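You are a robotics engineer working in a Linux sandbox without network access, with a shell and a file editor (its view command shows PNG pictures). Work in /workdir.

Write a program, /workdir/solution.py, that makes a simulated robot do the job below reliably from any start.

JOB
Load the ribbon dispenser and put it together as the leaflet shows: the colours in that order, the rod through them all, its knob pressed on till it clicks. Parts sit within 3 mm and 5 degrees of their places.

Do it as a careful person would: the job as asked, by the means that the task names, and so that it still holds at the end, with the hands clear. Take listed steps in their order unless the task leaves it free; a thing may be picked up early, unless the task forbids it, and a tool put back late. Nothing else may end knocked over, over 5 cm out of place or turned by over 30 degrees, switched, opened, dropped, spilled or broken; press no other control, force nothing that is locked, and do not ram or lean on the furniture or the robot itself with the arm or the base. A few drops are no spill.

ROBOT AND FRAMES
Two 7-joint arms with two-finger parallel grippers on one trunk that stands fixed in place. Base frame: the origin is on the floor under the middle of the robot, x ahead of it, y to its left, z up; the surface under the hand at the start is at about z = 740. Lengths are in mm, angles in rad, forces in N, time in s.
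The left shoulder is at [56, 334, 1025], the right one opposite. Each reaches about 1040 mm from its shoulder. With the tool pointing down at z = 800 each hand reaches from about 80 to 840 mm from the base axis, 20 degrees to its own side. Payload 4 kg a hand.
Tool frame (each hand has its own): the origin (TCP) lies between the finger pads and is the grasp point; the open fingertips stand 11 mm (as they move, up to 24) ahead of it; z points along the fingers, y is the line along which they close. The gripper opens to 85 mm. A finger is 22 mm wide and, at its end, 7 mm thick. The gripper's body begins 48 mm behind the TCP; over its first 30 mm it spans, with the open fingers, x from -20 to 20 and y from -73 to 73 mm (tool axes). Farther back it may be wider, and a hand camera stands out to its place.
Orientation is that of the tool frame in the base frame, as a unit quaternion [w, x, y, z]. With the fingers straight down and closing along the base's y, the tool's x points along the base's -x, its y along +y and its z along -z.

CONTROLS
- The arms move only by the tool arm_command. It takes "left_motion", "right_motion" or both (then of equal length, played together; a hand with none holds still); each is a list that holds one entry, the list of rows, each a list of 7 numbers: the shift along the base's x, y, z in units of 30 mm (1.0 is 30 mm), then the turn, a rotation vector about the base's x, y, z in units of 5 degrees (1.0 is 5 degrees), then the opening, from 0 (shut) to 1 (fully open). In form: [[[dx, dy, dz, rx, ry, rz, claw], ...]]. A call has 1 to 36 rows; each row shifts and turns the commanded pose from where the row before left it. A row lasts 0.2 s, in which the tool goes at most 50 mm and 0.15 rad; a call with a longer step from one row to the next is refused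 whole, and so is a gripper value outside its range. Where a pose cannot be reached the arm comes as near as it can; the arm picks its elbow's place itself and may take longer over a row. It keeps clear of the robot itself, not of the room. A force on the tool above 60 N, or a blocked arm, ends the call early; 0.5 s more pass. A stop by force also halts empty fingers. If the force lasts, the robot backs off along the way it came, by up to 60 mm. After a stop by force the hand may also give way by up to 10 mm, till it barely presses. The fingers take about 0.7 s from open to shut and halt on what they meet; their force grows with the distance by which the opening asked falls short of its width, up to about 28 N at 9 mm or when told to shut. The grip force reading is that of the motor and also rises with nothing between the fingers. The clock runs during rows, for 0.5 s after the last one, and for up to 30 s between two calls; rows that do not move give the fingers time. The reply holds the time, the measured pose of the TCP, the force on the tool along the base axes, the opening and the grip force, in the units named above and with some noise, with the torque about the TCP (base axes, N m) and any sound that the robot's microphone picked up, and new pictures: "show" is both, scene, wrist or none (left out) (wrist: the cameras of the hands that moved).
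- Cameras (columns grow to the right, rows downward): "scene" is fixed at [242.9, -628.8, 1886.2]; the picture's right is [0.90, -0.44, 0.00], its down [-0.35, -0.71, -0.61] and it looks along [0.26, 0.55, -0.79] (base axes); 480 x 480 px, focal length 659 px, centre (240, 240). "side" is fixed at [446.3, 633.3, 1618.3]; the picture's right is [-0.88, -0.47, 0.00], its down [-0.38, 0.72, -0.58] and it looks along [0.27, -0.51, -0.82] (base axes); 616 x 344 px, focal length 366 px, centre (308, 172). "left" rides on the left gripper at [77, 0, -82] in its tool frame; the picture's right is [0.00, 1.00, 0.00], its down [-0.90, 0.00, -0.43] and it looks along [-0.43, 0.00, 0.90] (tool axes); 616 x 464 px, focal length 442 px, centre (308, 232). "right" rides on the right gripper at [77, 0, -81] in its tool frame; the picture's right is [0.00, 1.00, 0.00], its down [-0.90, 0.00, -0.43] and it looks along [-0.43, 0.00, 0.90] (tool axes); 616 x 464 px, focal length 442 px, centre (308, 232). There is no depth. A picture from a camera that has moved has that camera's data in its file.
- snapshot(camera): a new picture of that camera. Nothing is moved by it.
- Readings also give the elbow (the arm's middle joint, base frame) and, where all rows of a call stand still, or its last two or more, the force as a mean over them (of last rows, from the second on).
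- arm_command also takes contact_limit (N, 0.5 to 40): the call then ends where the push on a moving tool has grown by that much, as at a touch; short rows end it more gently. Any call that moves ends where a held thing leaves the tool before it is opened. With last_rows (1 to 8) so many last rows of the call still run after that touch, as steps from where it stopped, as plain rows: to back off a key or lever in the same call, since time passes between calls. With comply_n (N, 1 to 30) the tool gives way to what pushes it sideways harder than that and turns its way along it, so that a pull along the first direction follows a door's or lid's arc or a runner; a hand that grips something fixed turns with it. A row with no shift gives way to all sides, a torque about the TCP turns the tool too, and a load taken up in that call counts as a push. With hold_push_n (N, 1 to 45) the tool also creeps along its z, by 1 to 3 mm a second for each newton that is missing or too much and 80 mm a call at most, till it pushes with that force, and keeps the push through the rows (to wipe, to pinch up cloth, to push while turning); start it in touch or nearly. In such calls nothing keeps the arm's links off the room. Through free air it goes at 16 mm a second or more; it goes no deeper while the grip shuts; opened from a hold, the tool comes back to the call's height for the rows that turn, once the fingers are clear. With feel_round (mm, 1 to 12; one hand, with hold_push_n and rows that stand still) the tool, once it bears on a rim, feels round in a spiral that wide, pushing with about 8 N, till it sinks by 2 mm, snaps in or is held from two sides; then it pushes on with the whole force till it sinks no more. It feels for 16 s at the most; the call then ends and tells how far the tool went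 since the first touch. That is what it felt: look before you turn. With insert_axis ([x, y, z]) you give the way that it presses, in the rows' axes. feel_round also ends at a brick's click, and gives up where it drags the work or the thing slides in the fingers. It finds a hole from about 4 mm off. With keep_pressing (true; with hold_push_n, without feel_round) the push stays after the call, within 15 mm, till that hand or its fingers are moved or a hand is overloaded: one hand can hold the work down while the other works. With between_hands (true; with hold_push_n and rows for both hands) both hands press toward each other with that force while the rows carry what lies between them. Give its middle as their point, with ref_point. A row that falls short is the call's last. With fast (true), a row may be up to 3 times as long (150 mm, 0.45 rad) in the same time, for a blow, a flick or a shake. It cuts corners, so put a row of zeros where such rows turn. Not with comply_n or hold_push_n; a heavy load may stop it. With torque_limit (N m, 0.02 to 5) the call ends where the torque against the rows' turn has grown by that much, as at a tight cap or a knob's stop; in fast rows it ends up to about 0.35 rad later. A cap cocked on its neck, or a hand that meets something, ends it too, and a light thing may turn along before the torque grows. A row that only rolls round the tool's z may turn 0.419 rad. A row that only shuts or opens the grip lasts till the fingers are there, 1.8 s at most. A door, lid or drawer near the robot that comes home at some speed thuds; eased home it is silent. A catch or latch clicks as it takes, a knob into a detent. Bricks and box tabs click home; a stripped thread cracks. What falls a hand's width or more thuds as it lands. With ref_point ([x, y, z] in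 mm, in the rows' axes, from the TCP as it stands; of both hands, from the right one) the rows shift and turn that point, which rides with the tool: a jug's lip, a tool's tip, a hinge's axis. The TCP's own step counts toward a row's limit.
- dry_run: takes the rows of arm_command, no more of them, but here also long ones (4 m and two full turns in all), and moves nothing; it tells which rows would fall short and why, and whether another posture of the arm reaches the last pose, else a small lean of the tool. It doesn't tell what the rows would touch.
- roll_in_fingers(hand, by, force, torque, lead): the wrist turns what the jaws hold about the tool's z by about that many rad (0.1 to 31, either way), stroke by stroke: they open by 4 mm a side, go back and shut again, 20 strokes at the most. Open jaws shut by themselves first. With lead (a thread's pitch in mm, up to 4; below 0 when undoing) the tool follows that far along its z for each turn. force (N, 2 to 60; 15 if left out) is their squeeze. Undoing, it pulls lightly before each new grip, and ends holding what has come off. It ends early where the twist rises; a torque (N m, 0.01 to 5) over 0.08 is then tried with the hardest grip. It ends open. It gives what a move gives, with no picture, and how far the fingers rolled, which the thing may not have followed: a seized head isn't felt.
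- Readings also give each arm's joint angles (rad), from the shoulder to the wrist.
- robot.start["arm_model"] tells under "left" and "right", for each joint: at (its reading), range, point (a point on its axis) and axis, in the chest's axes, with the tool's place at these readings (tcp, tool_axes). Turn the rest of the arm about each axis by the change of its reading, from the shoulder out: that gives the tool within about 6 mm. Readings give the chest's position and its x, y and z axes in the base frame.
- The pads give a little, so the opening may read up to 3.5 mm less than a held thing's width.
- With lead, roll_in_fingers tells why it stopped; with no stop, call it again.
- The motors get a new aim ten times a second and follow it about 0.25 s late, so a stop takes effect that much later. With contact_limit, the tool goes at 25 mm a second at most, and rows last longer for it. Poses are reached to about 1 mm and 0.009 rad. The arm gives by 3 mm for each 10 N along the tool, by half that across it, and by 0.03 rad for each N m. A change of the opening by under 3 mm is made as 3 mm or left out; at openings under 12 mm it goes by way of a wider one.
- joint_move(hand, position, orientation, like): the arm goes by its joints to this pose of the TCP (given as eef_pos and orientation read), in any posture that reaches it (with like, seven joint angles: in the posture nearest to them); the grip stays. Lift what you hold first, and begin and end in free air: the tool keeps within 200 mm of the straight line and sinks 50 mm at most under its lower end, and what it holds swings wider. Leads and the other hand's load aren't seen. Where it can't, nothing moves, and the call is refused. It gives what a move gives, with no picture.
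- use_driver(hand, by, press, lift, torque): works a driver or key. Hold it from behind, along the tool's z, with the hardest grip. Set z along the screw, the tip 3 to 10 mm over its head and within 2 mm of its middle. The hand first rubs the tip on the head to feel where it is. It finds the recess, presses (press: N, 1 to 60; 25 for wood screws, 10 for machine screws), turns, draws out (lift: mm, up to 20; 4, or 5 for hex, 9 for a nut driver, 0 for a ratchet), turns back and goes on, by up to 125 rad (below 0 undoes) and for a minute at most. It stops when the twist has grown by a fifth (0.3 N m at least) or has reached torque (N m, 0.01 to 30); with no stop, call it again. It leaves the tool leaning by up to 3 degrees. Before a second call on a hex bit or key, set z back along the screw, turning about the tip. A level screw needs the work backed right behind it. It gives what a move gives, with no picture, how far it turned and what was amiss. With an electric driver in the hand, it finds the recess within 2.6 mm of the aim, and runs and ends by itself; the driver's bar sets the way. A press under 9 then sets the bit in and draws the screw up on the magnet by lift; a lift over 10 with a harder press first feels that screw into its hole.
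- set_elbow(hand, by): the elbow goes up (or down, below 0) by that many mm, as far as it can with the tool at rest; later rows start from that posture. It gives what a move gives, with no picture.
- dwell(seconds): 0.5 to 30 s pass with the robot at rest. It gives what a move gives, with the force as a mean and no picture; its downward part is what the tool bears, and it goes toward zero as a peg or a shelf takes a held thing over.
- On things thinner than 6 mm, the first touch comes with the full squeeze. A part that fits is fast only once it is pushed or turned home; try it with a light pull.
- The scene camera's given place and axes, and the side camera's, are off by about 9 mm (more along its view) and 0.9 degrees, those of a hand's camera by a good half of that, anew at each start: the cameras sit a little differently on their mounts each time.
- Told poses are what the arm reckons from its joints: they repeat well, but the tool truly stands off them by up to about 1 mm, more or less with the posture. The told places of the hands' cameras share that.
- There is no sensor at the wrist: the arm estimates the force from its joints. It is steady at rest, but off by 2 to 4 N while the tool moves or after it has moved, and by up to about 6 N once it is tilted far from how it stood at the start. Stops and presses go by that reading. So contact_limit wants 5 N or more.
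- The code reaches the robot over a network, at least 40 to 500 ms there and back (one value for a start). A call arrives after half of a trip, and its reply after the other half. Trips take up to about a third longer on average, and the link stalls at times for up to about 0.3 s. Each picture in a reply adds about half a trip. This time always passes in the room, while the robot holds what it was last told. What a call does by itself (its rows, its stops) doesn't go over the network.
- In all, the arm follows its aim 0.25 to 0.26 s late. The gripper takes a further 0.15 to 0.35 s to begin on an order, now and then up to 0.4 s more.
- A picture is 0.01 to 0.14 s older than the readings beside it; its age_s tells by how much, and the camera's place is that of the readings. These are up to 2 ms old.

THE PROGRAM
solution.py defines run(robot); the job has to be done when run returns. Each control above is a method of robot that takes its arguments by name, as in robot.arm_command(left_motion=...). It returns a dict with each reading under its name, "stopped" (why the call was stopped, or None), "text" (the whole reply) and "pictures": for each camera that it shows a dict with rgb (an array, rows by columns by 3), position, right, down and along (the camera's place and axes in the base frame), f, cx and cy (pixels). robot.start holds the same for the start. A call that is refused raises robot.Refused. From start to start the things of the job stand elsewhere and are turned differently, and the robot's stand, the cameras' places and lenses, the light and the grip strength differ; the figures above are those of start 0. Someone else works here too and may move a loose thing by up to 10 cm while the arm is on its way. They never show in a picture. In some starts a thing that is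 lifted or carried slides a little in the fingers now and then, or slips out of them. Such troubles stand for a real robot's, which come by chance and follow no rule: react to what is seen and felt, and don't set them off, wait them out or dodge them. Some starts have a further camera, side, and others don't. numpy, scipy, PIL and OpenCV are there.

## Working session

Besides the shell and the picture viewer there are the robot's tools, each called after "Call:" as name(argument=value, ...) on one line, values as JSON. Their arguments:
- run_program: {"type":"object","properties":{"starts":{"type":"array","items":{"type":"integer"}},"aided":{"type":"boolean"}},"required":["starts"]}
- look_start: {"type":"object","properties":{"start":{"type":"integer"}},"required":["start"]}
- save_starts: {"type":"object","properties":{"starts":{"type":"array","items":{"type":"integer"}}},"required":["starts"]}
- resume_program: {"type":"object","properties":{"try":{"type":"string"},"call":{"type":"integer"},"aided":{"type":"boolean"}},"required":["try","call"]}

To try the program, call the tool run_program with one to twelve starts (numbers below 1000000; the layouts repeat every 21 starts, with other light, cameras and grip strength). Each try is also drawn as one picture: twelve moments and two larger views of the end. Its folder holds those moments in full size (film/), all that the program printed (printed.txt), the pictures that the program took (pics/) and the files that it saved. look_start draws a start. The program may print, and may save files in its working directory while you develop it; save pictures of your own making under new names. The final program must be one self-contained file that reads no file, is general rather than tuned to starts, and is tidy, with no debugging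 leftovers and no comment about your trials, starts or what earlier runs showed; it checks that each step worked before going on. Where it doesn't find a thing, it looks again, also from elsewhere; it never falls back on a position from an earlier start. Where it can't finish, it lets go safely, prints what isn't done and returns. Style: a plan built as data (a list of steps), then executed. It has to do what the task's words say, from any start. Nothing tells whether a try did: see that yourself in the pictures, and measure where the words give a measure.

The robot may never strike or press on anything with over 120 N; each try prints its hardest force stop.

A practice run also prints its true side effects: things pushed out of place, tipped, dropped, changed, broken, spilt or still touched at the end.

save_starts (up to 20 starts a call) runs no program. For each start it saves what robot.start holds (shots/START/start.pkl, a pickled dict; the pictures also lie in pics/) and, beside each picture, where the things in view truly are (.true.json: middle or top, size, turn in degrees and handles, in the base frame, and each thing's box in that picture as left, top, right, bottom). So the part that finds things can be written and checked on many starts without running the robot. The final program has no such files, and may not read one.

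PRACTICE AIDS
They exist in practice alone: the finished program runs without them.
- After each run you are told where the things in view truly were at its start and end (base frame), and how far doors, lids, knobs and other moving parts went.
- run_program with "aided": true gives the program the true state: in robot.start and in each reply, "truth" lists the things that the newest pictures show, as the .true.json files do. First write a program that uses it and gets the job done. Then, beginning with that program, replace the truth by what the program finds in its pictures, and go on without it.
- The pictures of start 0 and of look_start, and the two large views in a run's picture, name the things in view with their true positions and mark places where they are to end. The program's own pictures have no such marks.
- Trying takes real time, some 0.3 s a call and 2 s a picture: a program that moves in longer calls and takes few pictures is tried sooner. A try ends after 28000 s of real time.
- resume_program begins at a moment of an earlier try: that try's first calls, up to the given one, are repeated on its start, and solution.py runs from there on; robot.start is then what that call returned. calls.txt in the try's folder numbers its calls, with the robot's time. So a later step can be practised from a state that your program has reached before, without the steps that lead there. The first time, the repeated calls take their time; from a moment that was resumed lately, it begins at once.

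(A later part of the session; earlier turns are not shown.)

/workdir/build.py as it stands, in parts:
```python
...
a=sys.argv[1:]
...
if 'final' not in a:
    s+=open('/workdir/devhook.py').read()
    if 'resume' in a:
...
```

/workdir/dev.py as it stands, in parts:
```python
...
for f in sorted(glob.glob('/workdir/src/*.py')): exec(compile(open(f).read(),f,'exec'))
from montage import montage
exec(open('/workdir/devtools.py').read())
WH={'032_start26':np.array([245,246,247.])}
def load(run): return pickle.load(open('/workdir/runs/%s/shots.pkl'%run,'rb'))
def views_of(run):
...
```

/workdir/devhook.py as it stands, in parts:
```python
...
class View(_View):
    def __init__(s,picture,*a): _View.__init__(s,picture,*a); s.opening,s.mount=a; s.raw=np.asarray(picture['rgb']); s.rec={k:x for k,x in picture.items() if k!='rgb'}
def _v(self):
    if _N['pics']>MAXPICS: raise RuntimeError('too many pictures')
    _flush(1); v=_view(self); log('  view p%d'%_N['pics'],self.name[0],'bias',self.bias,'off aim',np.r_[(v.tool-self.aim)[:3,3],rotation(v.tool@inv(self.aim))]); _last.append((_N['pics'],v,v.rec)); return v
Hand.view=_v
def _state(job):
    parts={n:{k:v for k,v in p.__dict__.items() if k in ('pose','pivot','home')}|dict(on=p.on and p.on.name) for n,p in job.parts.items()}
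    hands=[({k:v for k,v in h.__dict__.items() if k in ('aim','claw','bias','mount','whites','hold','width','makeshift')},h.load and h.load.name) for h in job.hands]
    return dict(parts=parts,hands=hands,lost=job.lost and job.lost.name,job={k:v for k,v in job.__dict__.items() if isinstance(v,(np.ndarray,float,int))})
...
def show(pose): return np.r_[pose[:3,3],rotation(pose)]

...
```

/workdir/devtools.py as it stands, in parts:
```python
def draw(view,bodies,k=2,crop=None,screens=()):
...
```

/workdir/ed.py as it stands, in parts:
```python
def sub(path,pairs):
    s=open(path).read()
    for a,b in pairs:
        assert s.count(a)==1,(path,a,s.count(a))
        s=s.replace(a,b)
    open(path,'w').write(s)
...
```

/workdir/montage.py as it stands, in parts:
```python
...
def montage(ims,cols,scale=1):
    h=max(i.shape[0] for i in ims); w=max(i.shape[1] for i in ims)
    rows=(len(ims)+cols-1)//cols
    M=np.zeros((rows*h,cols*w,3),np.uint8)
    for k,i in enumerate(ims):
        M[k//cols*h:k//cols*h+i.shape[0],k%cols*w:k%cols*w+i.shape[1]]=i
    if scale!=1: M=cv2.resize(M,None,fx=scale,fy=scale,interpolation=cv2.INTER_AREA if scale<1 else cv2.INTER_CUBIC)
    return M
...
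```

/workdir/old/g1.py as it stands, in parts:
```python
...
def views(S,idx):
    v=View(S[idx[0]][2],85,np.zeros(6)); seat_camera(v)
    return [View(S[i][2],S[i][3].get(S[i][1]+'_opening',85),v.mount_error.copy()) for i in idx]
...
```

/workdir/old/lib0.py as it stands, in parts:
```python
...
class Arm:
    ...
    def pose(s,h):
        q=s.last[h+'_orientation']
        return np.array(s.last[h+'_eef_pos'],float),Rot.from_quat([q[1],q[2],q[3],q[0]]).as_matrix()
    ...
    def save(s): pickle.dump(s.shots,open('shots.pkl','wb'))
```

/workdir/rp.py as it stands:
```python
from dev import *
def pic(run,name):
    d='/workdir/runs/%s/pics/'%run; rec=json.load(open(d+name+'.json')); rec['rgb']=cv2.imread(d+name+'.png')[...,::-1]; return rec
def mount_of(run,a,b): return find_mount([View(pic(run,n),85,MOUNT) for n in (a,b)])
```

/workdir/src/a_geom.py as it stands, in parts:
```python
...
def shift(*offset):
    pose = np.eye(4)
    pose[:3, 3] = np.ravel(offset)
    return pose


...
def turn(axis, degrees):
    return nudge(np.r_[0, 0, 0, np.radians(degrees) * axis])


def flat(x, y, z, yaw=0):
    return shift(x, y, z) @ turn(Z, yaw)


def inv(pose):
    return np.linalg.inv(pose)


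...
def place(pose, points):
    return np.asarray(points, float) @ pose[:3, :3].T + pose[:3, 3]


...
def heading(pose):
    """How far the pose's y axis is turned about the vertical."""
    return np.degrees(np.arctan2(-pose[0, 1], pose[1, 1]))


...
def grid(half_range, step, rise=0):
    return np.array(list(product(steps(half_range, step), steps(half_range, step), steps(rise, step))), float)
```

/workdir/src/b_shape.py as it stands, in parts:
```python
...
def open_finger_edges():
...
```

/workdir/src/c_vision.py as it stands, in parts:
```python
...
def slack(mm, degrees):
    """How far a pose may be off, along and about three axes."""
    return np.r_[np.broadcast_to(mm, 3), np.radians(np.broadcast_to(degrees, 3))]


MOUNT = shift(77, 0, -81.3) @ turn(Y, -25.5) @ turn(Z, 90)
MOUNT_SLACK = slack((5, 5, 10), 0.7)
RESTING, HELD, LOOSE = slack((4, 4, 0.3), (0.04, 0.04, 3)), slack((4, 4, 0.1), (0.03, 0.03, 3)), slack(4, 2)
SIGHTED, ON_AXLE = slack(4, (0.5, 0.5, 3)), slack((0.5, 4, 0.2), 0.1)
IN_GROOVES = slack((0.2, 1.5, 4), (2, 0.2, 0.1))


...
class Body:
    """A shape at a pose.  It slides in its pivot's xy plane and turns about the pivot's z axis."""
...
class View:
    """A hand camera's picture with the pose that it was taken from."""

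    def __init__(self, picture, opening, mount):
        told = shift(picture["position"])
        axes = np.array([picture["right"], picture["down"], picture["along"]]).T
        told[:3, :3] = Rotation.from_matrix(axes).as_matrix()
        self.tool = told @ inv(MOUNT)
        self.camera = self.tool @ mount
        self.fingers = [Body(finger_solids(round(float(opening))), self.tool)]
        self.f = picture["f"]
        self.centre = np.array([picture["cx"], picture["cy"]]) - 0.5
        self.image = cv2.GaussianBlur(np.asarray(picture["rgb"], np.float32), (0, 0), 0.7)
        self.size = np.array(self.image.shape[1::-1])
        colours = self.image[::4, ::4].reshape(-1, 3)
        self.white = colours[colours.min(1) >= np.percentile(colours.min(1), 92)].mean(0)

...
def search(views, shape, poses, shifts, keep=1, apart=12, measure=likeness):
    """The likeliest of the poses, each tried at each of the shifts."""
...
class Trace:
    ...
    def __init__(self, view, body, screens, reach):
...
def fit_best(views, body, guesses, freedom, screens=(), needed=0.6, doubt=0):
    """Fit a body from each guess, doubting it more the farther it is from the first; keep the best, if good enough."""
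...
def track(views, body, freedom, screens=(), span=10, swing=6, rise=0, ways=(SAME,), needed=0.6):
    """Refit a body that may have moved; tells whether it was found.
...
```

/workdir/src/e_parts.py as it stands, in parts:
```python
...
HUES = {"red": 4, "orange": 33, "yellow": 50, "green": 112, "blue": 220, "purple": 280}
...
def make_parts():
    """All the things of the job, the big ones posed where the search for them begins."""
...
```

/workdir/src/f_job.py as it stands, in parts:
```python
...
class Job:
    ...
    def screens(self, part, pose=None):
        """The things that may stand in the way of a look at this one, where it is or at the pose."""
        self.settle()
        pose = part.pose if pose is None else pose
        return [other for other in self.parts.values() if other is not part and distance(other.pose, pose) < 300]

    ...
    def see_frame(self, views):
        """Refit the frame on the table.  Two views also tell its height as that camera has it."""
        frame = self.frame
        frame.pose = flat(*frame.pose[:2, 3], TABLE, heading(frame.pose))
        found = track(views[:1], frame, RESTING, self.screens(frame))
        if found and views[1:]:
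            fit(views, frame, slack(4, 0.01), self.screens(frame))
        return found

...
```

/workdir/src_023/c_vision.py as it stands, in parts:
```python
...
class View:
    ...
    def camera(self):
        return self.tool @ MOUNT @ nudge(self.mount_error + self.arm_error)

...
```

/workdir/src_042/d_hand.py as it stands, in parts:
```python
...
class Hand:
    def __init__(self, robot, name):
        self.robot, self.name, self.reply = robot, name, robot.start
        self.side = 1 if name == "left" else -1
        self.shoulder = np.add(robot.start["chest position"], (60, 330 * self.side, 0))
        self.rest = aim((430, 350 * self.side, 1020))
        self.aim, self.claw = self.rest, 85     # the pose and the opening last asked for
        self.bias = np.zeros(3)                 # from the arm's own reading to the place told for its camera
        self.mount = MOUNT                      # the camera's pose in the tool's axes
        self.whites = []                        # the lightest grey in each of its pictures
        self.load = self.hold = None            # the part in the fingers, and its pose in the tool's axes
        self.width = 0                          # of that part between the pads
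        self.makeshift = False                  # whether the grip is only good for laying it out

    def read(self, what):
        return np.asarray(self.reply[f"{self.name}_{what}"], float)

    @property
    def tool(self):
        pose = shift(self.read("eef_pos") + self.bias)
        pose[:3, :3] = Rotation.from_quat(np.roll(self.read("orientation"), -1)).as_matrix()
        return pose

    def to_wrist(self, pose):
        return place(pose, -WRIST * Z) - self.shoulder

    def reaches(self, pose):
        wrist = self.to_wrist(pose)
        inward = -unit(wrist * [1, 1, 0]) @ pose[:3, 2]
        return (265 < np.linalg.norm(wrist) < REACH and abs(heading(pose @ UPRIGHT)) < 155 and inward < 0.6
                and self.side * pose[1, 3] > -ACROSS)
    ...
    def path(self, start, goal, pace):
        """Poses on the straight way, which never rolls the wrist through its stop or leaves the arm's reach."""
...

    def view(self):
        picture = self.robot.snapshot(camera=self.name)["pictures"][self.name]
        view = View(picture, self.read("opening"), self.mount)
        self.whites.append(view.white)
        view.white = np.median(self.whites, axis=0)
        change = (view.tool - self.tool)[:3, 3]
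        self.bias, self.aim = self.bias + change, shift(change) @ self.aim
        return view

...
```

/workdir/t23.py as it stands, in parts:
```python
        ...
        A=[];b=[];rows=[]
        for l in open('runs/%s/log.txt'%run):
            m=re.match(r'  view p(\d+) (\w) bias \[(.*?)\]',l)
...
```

Call:
save_starts(starts=[1060,1061,1062,1063,1064,1065,1066,1067,1068,1069,1070,1071,1072,1073,1074,1075,1076,1077,1078,1079])

```text
shots/1060: start.pkl, pics/000_scene.true.json, pics/000_right.true.json, pics/000_left.true.json, pics/000_side.true.json
shots/1061: start.pkl, pics/000_scene.true.json, pics/000_right.true.json, pics/000_left.true.json, pics/000_side.true.json
shots/1062: start.pkl, pics/000_scene.true.json, pics/000_right.true.json, pics/000_left.true.json, pics/000_side.true.json
shots/1063: start.pkl, pics/000_scene.true.json, pics/000_right.true.json, pics/000_left.true.json, pics/000_side.true.json
shots/1064: start.pkl, pics/000_scene.true.json, pics/000_right.true.json, pics/000_left.true.json, pics/000_side.true.json
shots/1065: start.pkl, pics/000_scene.true.json, pics/000_right.true.json, pics/000_left.true.json, pics/000_side.true.json
shots/1066: start.pkl, pics/000_scene.true.json, pics/000_right.true.json, pics/000_left.true.json, pics/000_side.true.json
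shots/1067: start.pkl, pics/000_scene.true.json, pics/000_right.true.json, pics/000_left.true.json, pics/000_side.true.json
shots/1068: start.pkl, pics/000_scene.true.json, pics/000_right.true.json, pics/000_left.true.json, pics/000_side.true.json
shots/1069: start.pkl, pics/000_scene.true.json, pics/000_right.true.json, pics/000_left.true.json, pics/000_side.true.json
shots/1070: start.pkl, pics/000_scene.true.json, pics/000_right.true.json, pics/000_left.true.json, pics/000_side.true.json
shots/1071: start.pkl, pics/000_scene.true.json, pics/000_right.true.json, pics/000_left.true.json, pics/000_side.true.json
shots/1072: start.pkl, pics/000_scene.true.json, pics/000_right.true.json, pics/000_left.true.json, pics/000_side.true.json
shots/1073: start.pkl, pics/000_scene.true.json, pics/000_right.true.json, pics/000_left.true.json, pics/000_side.true.json
shots/1074: start.pkl, pics/000_scene.true.json, pics/000_right.true.json, pics/000_left.true.json, pics/000_side.true.json
shots/1075: start.pkl, pics/000_scene.true.json, pics/000_right.true.json, pics/000_left.true.json, pics/000_side.true.json
shots/1076: start.pkl, pics/000_scene.true.json, pics/000_right.true.json, pics/000_left.true.json, pics/000_side.true.json
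shots/1077: start.pkl, pics/000_scene.true.json, pics/000_right.true.json, pics/000_left.true.json, pics/000_side.true.json
shots/1078: start.pkl, pics/000_scene.true.json, pics/000_right.true.json, pics/000_left.true.json, pics/000_side.true.json
shots/1079: start.pkl, pics/000_scene.true.json, pics/000_right.true.json, pics/000_left.true.json, pics/000_side.true.json
```

```bash
cd /workdir && cat > t24.py <<'E'
from rp import *
R=[]
for s in sorted(int(d.split('/')[-1]) for d in glob.glob('shots/*')):
    st=pickle.load(open('shots/%d/start.pkl'%s,'rb'))
    for h in ('left','right'):
        p=st['pictures'][h]; told=shift(p['position']); told[:3,:3]=np.array([p['right'],p['down'],p['along']]).T
        tool=shift(st[h+'_eef_pos']); tool[:3,:3]=Rotation.from_quat(np.roll(st[h+'_orientation'],-1)).as_matrix()
        d=show(inv(tool@MOUNT)@told)
        view=View(p,85,MOUNT); view.fingers=[]
        fingers=Body(open_finger_edges(),view.tool,MOUNT); shifts=grid(13,0.8,13)*[1,1,2]@view.camera[:3,:3].T
        ok=fit_best([view],fingers,search([view],fingers.shape,[view.tool],shifts,4,5),MOUNT_SLACK,needed=0)
        m=show(inv(MOUNT)@inv(fingers.pose)@view.camera)
        R.append(np.r_[s,h=='left',d,m,fingers.match,p['f']])
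        if np.linalg.norm(d[:3])>1.5 or np.linalg.norm(d[3:])>0.25 or fingers.match<0.85: print(s,h,'told',d,'true',m,'%.2f'%fingers.match,flush=True)
R=np.array(R); np.save('/tmp/mounts.npy',R)
print(len(R),'sd',R[:,2:].std(0),'\nmin',R[:,2:].min(0),'\nmax',R[:,2:].max(0))
E
time python t24.py
```

```text
9 right told [-0.56 -2.15 -0.14 -0.02  0.12 -0.01] true [ 2.1   5.56  5.3  -0.35 -0.06 -0.26] 0.95
11 right told [ 0.3   0.58  0.17 -0.04  0.   -0.03] true [-1.43 -3.98  3.84  0.01  0.26  0.26] 0.85
14 right told [-0.02 -2.42 -0.49 -0.04 -0.12  0.02] true [3.81 5.47 3.76 0.45 0.1  0.13] 0.97
31 left told [-0.15 -0.19  4.34 -0.04 -0.02 -0.03] true [ -4.97   0.19 -11.4    0.17  -0.19  -0.1 ] 0.94
32 right told [ 0.35 -0.14 -0.4  -0.03  0.03  0.02] true [-1.85  0.31  0.51  0.07  0.26 -0.46] 0.81
1010 right told [-0.16  0.71 -0.1  -0.02  0.19  0.02] true [ 5.27  1.82  8.35  0.48 -0.03 -0.46] 0.81
1012 left told [-0.3   1.02  2.87  0.04  0.05 -0.04] true [  4.47   1.51 -11.44  -0.41  -0.14   0.37] 0.95
1020 left told [ 0.16  0.69  4.49  0.03 -0.26 -0.01] true [ -4.03   4.86 -11.41   0.15   0.35   0.02] 0.95
1033 right told [ 0.1   0.39  0.02  0.04 -0.01  0.  ] true [-1.43 -2.73  6.8  -0.32  0.31 -0.24] 0.85
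1050 right told [ 0.15 -1.46 -0.6   0.05 -0.03 -0.02] true [ 2.24  5.47 -3.88  0.17  0.02  0.07] 0.97
212 sd [0.47 0.52 0.58 0.06 0.06 0.06 3.05 3.08 5.95 0.28 0.28 0.31 0.03 0.  ] 
min [ -1.4   -2.42  -0.71  -0.13  -0.26  -0.18  -8.52  -9.1  -11.62  -0.89  -0.74  -0.97   0.81 441.9 ] 
max [  1.1    1.04   4.49   0.15   0.19   0.13   7.49   5.83  17.91   0.64   0.81   0.84   1.   441.9 ]
real	1m51.909s
user	1m39.872s
sys	0m11.642s
```

```bash
cd /workdir && cat > t25.py <<'E'
import glob,re,numpy as np
np.set_printoptions(precision=2,linewidth=200,suppress=True)
for d in sorted(glob.glob('runs/03[126]*')+glob.glob('runs/042*')):
    ms=[];step=''
    for l in open(d+'/log.txt'):
        if l.startswith('=='): step=l[3:].split(' (')[0]
        m=re.match(r'  fit (p\d+) frame (OK|FAIL) m([\d.]+) n(\d+) \[(.*?)\]',l)
        if m and 'recover' not in step: ms.append((float(m[3]),m[1],step[:16],m[5].split()[2]))
    ms.sort(); print(d[5:],len(ms),'median %.2f'%ms[len(ms)//2][0],*['%.2f %s %s z%s |'%m for m in ms[:3]])
E
python t25.py; ls runs/043_start30/pics | grep png | tr '\n' ' '
```

```text
031_start10 28 median 0.93 0.72 p11 load the red ree z739.14 | 0.74 p58 slot in the guid z740.21 | 0.76 p60 slot in the guid z740.13 |
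031_start11 18 median 0.87 0.69 p26 load the purple  z739.46 | 0.78 p24 load the blue re z739.08 | 0.83 p23 load the blue re z739.47 |
031_start12 30 median 0.87 0.67 p82 put the lid on z739.91 | 0.74 p84 put the lid on z739.91 | 0.77 p64 slot in the guid z740.25 |
031_start13 27 median 0.90 0.73 p23 load the blue re z739.53 | 0.75 p73 put the lid on z739.61 | 0.76 p71 put the lid on z739.83 |
031_start8 18 median 0.93 0.83 p26 load the purple  z739.45 | 0.85 p30 thread the rod z739.95 | 0.86 p23 load the blue re z739.39 |
031_start9 28 median 0.87 0.73 p81 put the lid on z739.91 | 0.79 p34 thread the rod z740.05 | 0.79 p83 put the lid on z739.82 |
032_start24 26 median 0.88 0.75 p53 put the lid on z739.86 | 0.76 p26 load the purple  z739.24 | 0.80 p11 load the red ree z738.88 |
032_start25 26 median 0.90 0.76 p53 put the lid on z739.9 | 0.79 p39 slot in the guid z740. | 0.79 p41 slot in the guid z739.75 |
032_start26 39 median 0.89 0.73 p145 put the lid on z739.91 | 0.75 p149 put the lid on z739.92 | 0.76 p11 load the red ree z739.02 |
032_start27 26 median 0.88 0.72 p26 load the purple  z739.28 | 0.74 p53 put the lid on z739.93 | 0.76 p41 slot in the guid z739.83 |
032_start28 28 median 0.83 0.65 p54 put the lid on z740. | 0.67 p56 put the lid on z739.98 | 0.72 p58 put the lid on z739.47 |
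032_start29 26 median 0.86 0.71 p51 put the lid on z739.84 | 0.73 p26 load the purple  z739.58 | 0.73 p30 thread the rod z740.18 |
036_start11 27 median 0.85 0.15 p8 stand the frame  z740. | 0.68 p82 put the lid on z739.96 | 0.70 p63 slot in the guid z740.02 |
036_start14 22 median 0.92 0.79 p47 slot in the guid z739.88 | 0.82 p51 slot in the guid z739.75 | 0.83 p26 load the purple  z739.25 |
036_start15 28 median 0.88 0.70 p62 slot in the guid z740.14 | 0.71 p85 put the lid on z739.88 | 0.72 p87 put the lid on z739.76 |
036_start16 27 median 0.88 0.72 p30 load the purple  z739.39 | 0.75 p57 slot in the guid z740.2 | 0.75 p70 slot in the back z740.08 |
036_start17 26 median 0.90 0.73 p87 put the lid on z739.94 | 0.74 p11 load the red ree z739.2 | 0.77 p89 put the lid on z739.51 |
036_start18 28 median 0.87 0.71 p69 slot in the back z740.07 | 0.73 p27 load the blue re z739.58 | 0.76 p58 slot in the guid z739.97 |
036_start19 18 median 0.92 0.38 p40 press the knob o z740. | 0.81 p26 load the purple  z739.47 | 0.87 p18 load the yellow  z739.36 |
036_start20 27 median 0.84 0.69 p34 thread the rod z739.99 | 0.71 p78 put the lid on z739.9 | 0.73 p54 slot in the guid z739.88 |
042_start1 29 median 0.86 0.07 p8 stand the frame  z740. | 0.24 p49 press the knob o z740. | 0.28 p24 load the green r z740. |
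042_start2 29 median 0.89 0.10 p8 stand the frame  z740. | 0.17 p22 load the orange  z740. | 0.30 p56 slot in the back z740. |
042_start5 29 median 0.86 0.22 p56 slot in the back z740. | 0.36 p14 load the orange  z740. | 0.72 p49 slot in the guid z740. |
042_start9 31 median 0.86 0.28 p68 slot in the guid z740. | 0.30 p30 load the purple  z740. | 0.71 p98 put the lid on z739.73 |
000_left.png 000_right.png 000_scene.png 000_side.png 005_right.png 007_right.png 014_left.png 016_left.png 020_right.png 024_left.png 027_left.png 030_left.png 041_left.png 044_left.png 050_left.png 060_left.png 062_left.png 069_left.png 075_left.png 077_left.png 083_left.png 089_left.png 092_left.png 098_left.png 103_left.png 106_left.png 112_left.png 117_left.png 120_left.png 126_left.png 130_right.png 135_left.png 144_left.png 147_right.png 156_left.png 158_left.png 176_right.png 179_right.png 189_right.png 192_left.png 198_left.png 219_left.png 222_right.png 228_left.png 233_left.png 236_left.png 240_left.png 243_left.png 251_left.png 253_left.png 260_right.png 262_right.png 265_right.png 269_right.png 273_left.png 280_left.png 283_right.png 290_left.png 294_left.png 302_left.png 304_left.png 
```

```bash
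cd /workdir && cat > t26.py <<'E'
from rp import *
run='043_start30'
ml=mount_of(run,'014_left','016_left'); print(show(inv(MOUNT)@ml))
P=make_parts(); fr=P['frame']; ims=[]; reels=[P[c+' reel'] for c in HUES]
for n,op,k in (('050_left',57,0),('077_left',57,1),('112_left',57,4),('126_left',57,5),('135_left',57,5)):
  for free,rise in ((RESTING,0),(slack(4,(.04,.04,3)),3)):
    v=View(pic(run,n),op,ml); fr.pose=flat(501,0,740,0.5)
    for r in reels[:k]: r.pose=fr.pose@r.seat
    r=reels[k]; r.pose=v.tool@inv(r.grips[0]); scr=reels[:k+1]
    ok=track([v],fr,free,scr,needed=0.0,rise=rise); print(n,'%.2f'%fr.match,fr.seen,show(fr.pose))
    if n in('126_left','135_left'): ims.append(draw(v,[fr],1.5,(60,0,560,464),scr))
cv2.imwrite('v/m.jpg',montage(ims,2),[1,92])
E
python t26.py
```

```text
[-1.57  2.82  1.14 -0.14 -0.06  0.05]
050_left 0.68 282 [499.66   0.29 738.87  -0.03   0.01  -0.  ]
050_left 0.85 282 [499.82  -0.28 737.57   0.02  -0.01   0.02]
077_left 0.00 0 [501.    0.  740.    0.    0.    0.5]
077_left 0.00 0 [501.    0.  740.    0.    0.    0.5]
112_left 0.87 214 [500.07   0.04 739.01   0.02   0.01   0.37]
112_left 0.86 214 [500.08   0.02 738.8    0.     0.     0.38]
126_left 0.58 211 [501.22   0.13 739.97   0.    -0.    -0.39]
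126_left 0.82 201 [499.67  -0.3  737.12   0.     0.     0.33]
135_left 0.81 202 [500.03  -0.85 738.95   0.02   0.     0.39]
135_left 0.84 203 [500.2   -0.95 738.13   0.    -0.     0.3 ]
```

View /workdir/v/m.jpg

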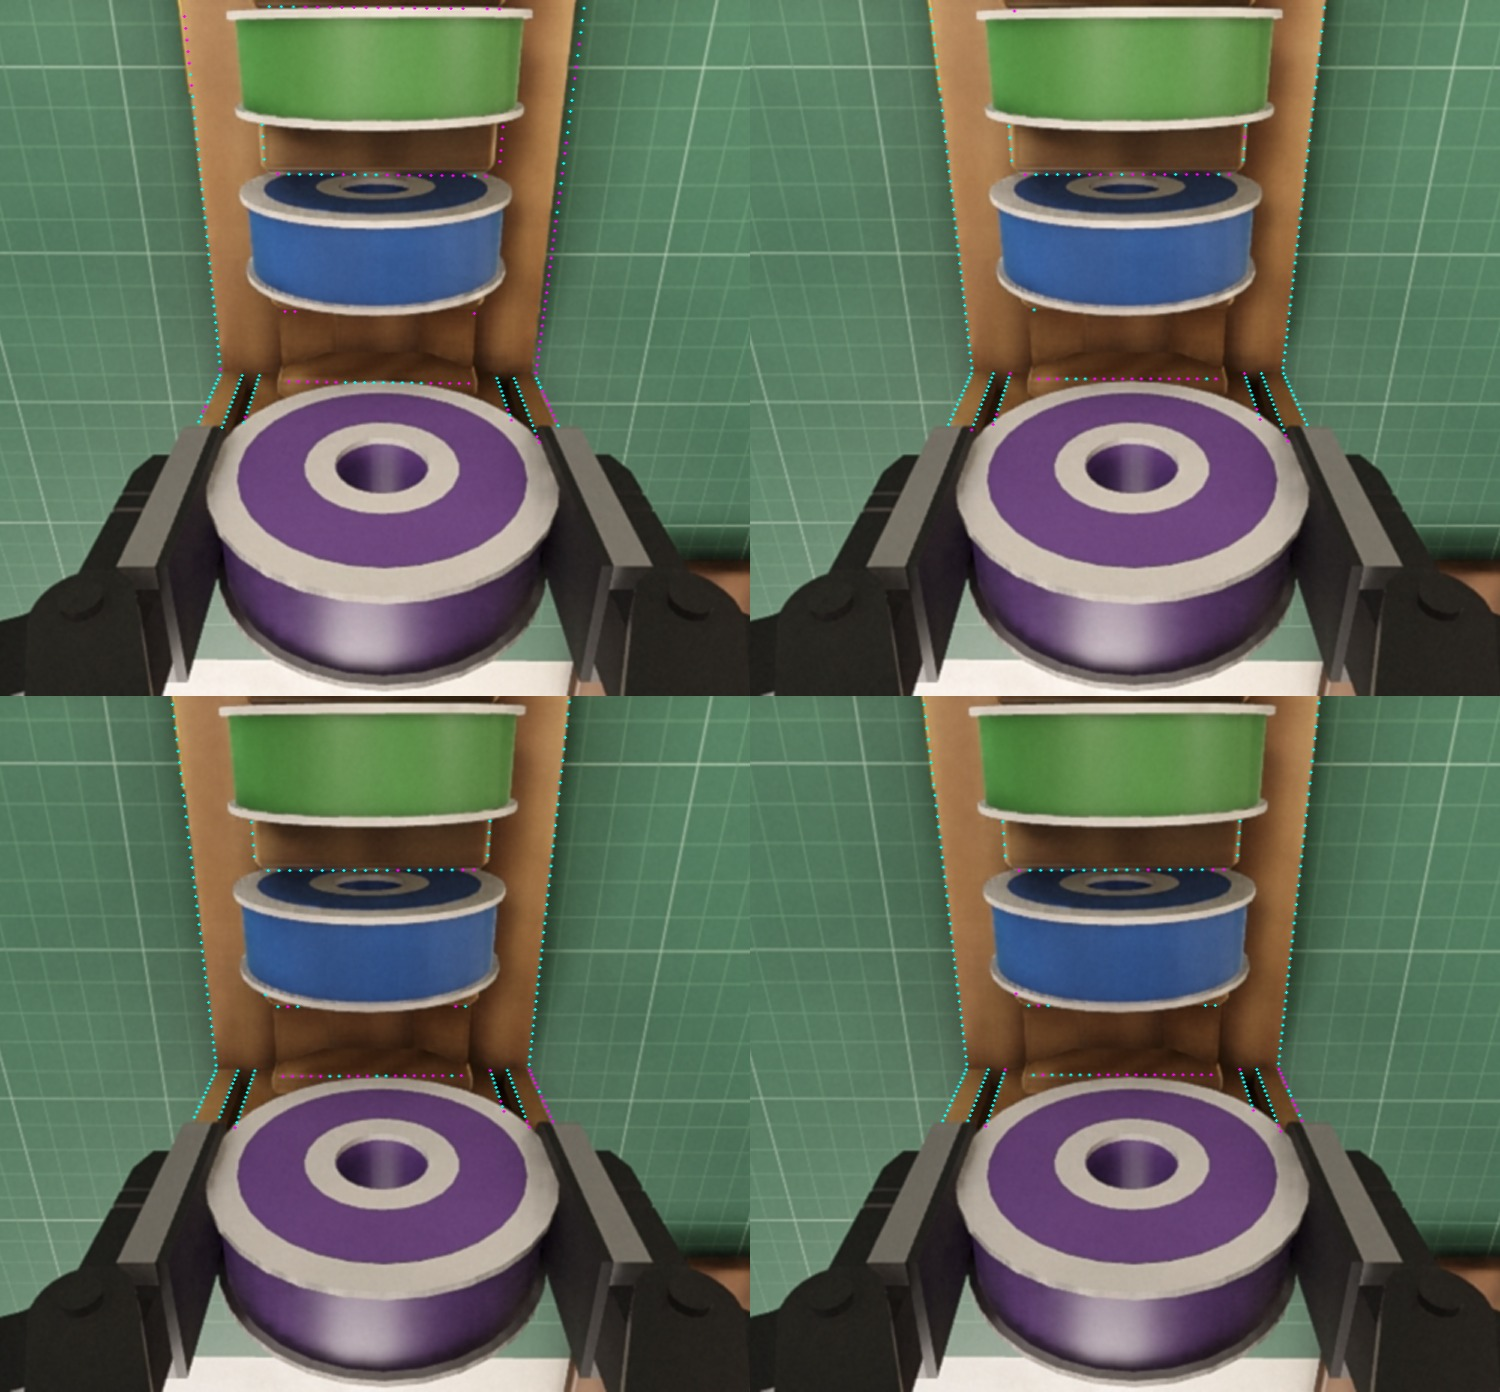

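```bash
cd /workdir && cat > t27.py <<'E'
from rp import *
import re
runs=sys.argv[1:]
FREE_Z=(0.3,0.6,1.0,3)
for run in runs:
    V=views_of(run); P=make_parts(); fr=P['frame']; reels=[P[c+' reel'] for c in HUES]; step=''; res=[]
    for l in open('runs/%s/log.txt'%run):
        if l.startswith('=='): step=l[3:].split(' (')[0]
        if 'thread' in step: break
        m=re.match(r'  fit p(\d+) frame OK',l)
        if m and step.startswith('load'):
            v=V[int(m[1])]; k=[r.name in step for r in reels].index(True); base=v.drawn['frame']
            if reels[k].name not in v.drawn: continue
            for r in reels[:k]: r.pose=base@r.seat
            reels[k].pose=v.drawn[reels[k].name]; row=[]
            for z in FREE_Z:
                fr.pose=flat(*base[:2,3]+(0.7,-0.7),740,heading(base)+0.3); track([v],fr,slack((4,4,z),(.04,.04,3)),reels[:k+1],needed=0)
                row.append([fr.match,*fr.pose[:3,3],heading(fr.pose)])
            res.append(row)
    res=np.array(res); print(run,len(res))
    for i,z in enumerate(FREE_Z): print('   z%.1f min %.2f mean %.2f'%(z,res[:,i,0].min(),res[:,i,0].mean()),'xyz',res[:,i,1:4].mean(0),'sd',res[:,i,1:].std(0),'zmin %.1f'%res[:,i,3].min(),flush=True)
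E
(python t27.py 032_start24 032_start25 032_start27 > /tmp/a.txt &  python t27.py 032_start28 032_start29 036_start16 > /tmp/b.txt; wait; cat /tmp/a.txt /tmp/b.txt)
```

```text
032_start24 12
   z0.3 min 0.75 mean 0.85 xyz [500.22  -3.48 739.05] sd [0.32 2.41 0.27 0.13] zmin 738.5
   z0.6 min 0.79 mean 0.87 xyz [500.23  -3.5  738.85] sd [0.34 2.38 0.29 0.13] zmin 738.3
   z1.0 min 0.75 mean 0.87 xyz [500.24  -3.55 738.78] sd [0.34 2.44 0.3  0.12] zmin 738.2
   z3.0 min 0.78 mean 0.87 xyz [500.24  -3.54 738.75] sd [0.34 2.39 0.3  0.13] zmin 738.1
032_start25 12
   z0.3 min 0.81 mean 0.87 xyz [499.34  -2.51 739.12] sd [0.7  2.68 0.18 0.32] zmin 738.8
   z0.6 min 0.83 mean 0.88 xyz [499.36  -2.59 738.89] sd [0.73 2.7  0.23 0.32] zmin 738.4
   z1.0 min 0.83 mean 0.89 xyz [499.36  -2.61 738.82] sd [0.73 2.7  0.27 0.33] zmin 738.2
   z3.0 min 0.83 mean 0.89 xyz [499.36  -2.62 738.79] sd [0.74 2.71 0.29 0.33] zmin 738.1
032_start27 12
   z0.3 min 0.72 mean 0.87 xyz [500.49 -47.49 739.27] sd [0.19 1.25 0.36 0.22] zmin 738.7
   z0.6 min 0.73 mean 0.87 xyz [500.5  -47.54 739.1 ] sd [0.19 1.22 0.45 0.2 ] zmin 738.4
   z1.0 min 0.73 mean 0.87 xyz [500.5  -47.54 739.05] sd [0.19 1.21 0.47 0.2 ] zmin 738.2
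   z3.0 min 0.78 mean 0.88 xyz [500.5  -47.52 739.02] sd [0.19 1.19 0.49 0.2 ] zmin 738.1
032_start28 12
   z0.3 min 0.64 mean 0.83 xyz [500.17  -1.11 739.2 ] sd [0.18 0.74 0.28 0.04] zmin 738.6
   z0.6 min 0.69 mean 0.85 xyz [500.18  -1.2  739.01] sd [0.17 0.74 0.28 0.05] zmin 738.3
   z1.0 min 0.66 mean 0.85 xyz [500.19  -1.22 738.96] sd [0.17 0.75 0.29 0.06] zmin 738.3
   z3.0 min 0.72 mean 0.85 xyz [500.18  -1.17 738.93] sd [0.17 0.72 0.29 0.04] zmin 738.2
032_start29 12
   z0.3 min 0.74 mean 0.87 xyz [450.08  -3.11 739.28] sd [0.19 1.34 0.26 0.12] zmin 738.7
   z0.6 min 0.74 mean 0.87 xyz [450.1   -3.19 739.12] sd [0.19 1.36 0.25 0.13] zmin 738.6
   z1.0 min 0.74 mean 0.87 xyz [450.1   -3.2  739.07] sd [0.19 1.36 0.25 0.13] zmin 738.5
   z3.0 min 0.74 mean 0.87 xyz [450.09  -3.22 739.04] sd [0.19 1.35 0.27 0.12] zmin 738.4
036_start16 12
   z0.3 min 0.70 mean 0.86 xyz [451.86  -5.1  739.32] sd [0.49 2.18 0.28 0.14] zmin 738.9
   z0.6 min 0.72 mean 0.86 xyz [451.86  -5.15 739.16] sd [0.5  2.17 0.34 0.14] zmin 738.6
   z1.0 min 0.74 mean 0.86 xyz [451.86  -5.21 739.11] sd [0.51 2.17 0.35 0.14] zmin 738.5
   z3.0 min 0.73 mean 0.86 xyz [451.86  -5.24 739.07] sd [0.5  2.18 0.37 0.14] zmin 738.4
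```

```bash
cd /workdir && cat > /tmp/e1.py <<'E'
import sys; sys.path.insert(0,'/workdir')
from ed import sub
sub('/workdir/src/c_vision.py',[
('''MOUNT = shift(77, 0, -81.3) @ turn(Y, -25.5) @ turn(Z, 90)
''','''CAMERA_AXES = turn(Y, -25.5) @ turn(Z, 90)
MOUNT = shift(77, 0, -81.3) @ CAMERA_AXES   # a hand camera's pose in the tool's axes, as designed
'''),
('''SIGHTED, ON_AXLE = slack(4, (0.5, 0.5, 3)), slack((0.5, 4, 0.2), 0.1)
IN_GROOVES = slack((0.2, 1.5, 4), (2, 0.2, 0.1))
''','''STANDING, SIGHTED = slack((4, 4, 1), (0.04, 0.04, 3)), slack(4, (0.5, 0.5, 3))
ON_AXLE, IN_GROOVES = slack((0.5, 4, 0.2), 0.1), slack((0.2, 1.5, 4), (2, 0.2, 0.1))
'''),
('''    def __init__(self, picture, opening, mount):
''','''    def __init__(self, picture, opening, mount, told_mount):
'''),
('''told @ inv(MOUNT)''','''told @ inv(told_mount)''')])
sub('/workdir/src/d_hand.py',[
('''        self.mount = MOUNT                      # the camera's pose in the tool's axes
''','''        self.mount = MOUNT                      # the camera's pose in the tool's axes, as its pictures show it
        self.told_mount = None                  # and as the robot tells it
'''),
('''    def view(self):
        picture = self.robot.snapshot(camera=self.name)["pictures"][self.name]
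        view = View(picture, self.read("opening"), self.mount)
''','''    def find_told_mount(self, picture):
        """The mean of the start's and this picture's: the hand has turned round, so the arm's own error drops out."""
        start = self.robot.start
        places = [place(inv(self.told_tool(reply)), shot["position"])
                  for reply, shot in ((start, start["pictures"][self.name]), (self.reply, picture))]
        return shift(np.mean(places, axis=0)) @ CAMERA_AXES

    def view(self):
        picture = self.robot.snapshot(camera=self.name)["pictures"][self.name]
        if self.told_mount is None:
            self.told_mount = self.find_told_mount(picture)
        view = View(picture, self.read("opening"), self.mount, self.told_mount)
'''),
('''    @property
    def tool(self):
        pose = shift(self.read("eef_pos") + self.bias)
        pose[:3, :3] = Rotation.from_quat(np.roll(self.read("orientation"), -1)).as_matrix()
        return pose
''','''    def told_tool(self, reply):
        pose = shift(reply[f"{self.name}_eef_pos"])
        pose[:3, :3] = Rotation.from_quat(np.roll(reply[f"{self.name}_orientation"], -1)).as_matrix()
        return pose

    @property
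    def tool(self):
        return shift(self.bias) @ self.told_tool(self.reply)
''')])
sub('/workdir/src/f_job.py',[('found = track(views[:1], frame, RESTING, self.screens(frame))','found = track(views[:1], frame, STANDING, self.screens(frame))'),
('''        """Refit the frame on the table.  Two views also tell its height as that camera has it."""''','''        """Refit the frame on the table.  Two views tell its height well, as that camera has it."""''')])
sub('/workdir/devhook.py',[("s.opening,s.mount=a; s.raw=np.asarray(picture['rgb']); s.rec={k:x for k,x in picture.items() if k!='rgb'}","s.opening,s.mount=a[:2]; s.raw=np.asarray(picture['rgb']); s.rec={k:x for k,x in picture.items() if k!='rgb'}|{'told':a[2]}"),
("'bias','mount',","'bias','mount','told_mount',"),
("'bias',self.bias,","'told',self.told_mount[:3,3],'bias',self.bias,")])
sub('/workdir/dev.py',[("from montage import montage\n","from montage import montage\n_vi=View.__init__\nView.__init__=lambda s,p,o,m,t=None:_vi(s,p,o,m,t if t is not None else p.get('told',MOUNT))\n")])
E
python /tmp/e1.py; python build.py; cat > t28.py <<'E'
from rp import *
M=np.load('/tmp/mounts.npy'); rows=[]
for m in M:
    s,h=int(m[0]),'left' if m[1] else 'right'
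    st=pickle.load(open('shots/%d/start.pkl'%s,'rb')); p=st['pictures'][h]; im=np.float32(p['rgb']); v=View(p,85,MOUNT)
    g=im.mean(2); hp=g-cv2.GaussianBlur(g,(0,0),1.2); bright=cv2.erode(np.uint8(g>0.8*v.white.mean()),np.ones((9,9)))>0
    noise=1.48*np.median(abs(hp[bright])) if bright.sum()>500 else np.nan
    g1=np.hypot(cv2.Sobel(g,cv2.CV_32F,1,0),cv2.Sobel(g,cv2.CV_32F,0,1)); gb=cv2.GaussianBlur(g,(0,0),2); g2=np.hypot(cv2.Sobel(gb,cv2.CV_32F,1,0),cv2.Sobel(gb,cv2.CV_32F,0,1))
    top=g1>np.percentile(g1,99.7); sharp=np.median(g1[top]/g2[top])
    R=Rotation.from_quat(np.roll(st[h+'_orientation'],-1)).as_matrix()
    rows.append([s,m[1],v.white.mean(),v.white[0]/v.white[2],v.white[1]/v.white[[0,2]].mean(),noise,sharp,m[8],m[9],m[10],np.linalg.norm(m[11:14]),R[0,0],R[2,2],st[h+'_eef_pos'][2]])
rows=np.array(rows)
for k,n in enumerate('white r/b g noise sharp mx my mz rot Rxx Rzz z'.split(),2):
    o=[i for i in np.argsort(rows[:,k]) if np.isfinite(rows[i,k])]; f=lambda i:'%d%s:%.2f'%(rows[i,0],'rl'[int(rows[i,1])],rows[i,k])
    print(n,'low',*map(f,o[:4]),'| med %.2f | high'%np.nanmedian(rows[:,k]),*map(f,o[-4:]))
E
python t28.py
```

```text
1772 lines
white low 13l:168.84 1078r:182.17 1067r:182.74 31r:185.16 | med 223.30 | high 1031r:254.46 34r:254.51 1062l:254.53 1072r:254.79
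r/b low 1024l:0.94 1011r:0.96 13r:0.96 1035l:0.96 | med 1.05 | high 1013r:1.18 1012r:1.18 1070l:1.19 8r:1.26
g low 1072l:0.98 8r:0.98 1059l:0.98 1046r:0.98 | med 1.01 | high 1056r:1.02 1069l:1.02 1052r:1.02 1023r:1.03
noise low 1056l:0.46 1005l:0.48 1067r:0.48 14l:0.48 | med 0.86 | high 1075r:1.83 1000l:1.85 11r:1.88 9l:1.91
sharp low 6r:1.92 16r:1.92 33l:1.93 1035l:1.93 | med 2.80 | high 7l:3.65 1060l:3.71 2l:3.80 1031l:3.85
mx low 34r:-8.52 0r:-7.25 1037l:-6.36 30r:-6.20 | med 0.04 | high 6r:6.91 2r:7.41 1053r:7.45 33l:7.49
my low 1054l:-9.10 1008l:-8.81 1055l:-7.71 1009r:-6.64 | med -0.34 | high 9r:5.56 1051r:5.63 1052r:5.67 1073l:5.83
mz low 1070r:-11.62 1034r:-11.56 1012l:-11.44 1020l:-11.41 | med 0.97 | high 1r:14.99 1014l:15.01 3l:16.98 4r:17.91
rot low 30r:0.10 1024l:0.13 1076l:0.14 1042r:0.14 | med 0.46 | high 1011r:0.94 1057r:0.99 1000r:1.08 33l:1.16
Rxx low 1r:-1.00 3l:-1.00 2r:-1.00 2l:-1.00 | med -1.00 | high 1032r:-1.00 19r:-1.00 1061l:-1.00 1065l:-1.00
Rzz low 35r:-1.00 1032r:-1.00 2r:-1.00 1r:-1.00 | med -1.00 | high 1043r:-1.00 1073r:-1.00 1004l:-1.00 1020l:-1.00
z low 1045r:991.10 7l:991.50 13r:993.50 31l:993.70 | med 1051.20 | high 1060r:1099.90 16r:1099.90 1023l:1100.40 1069r:1100.60
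```

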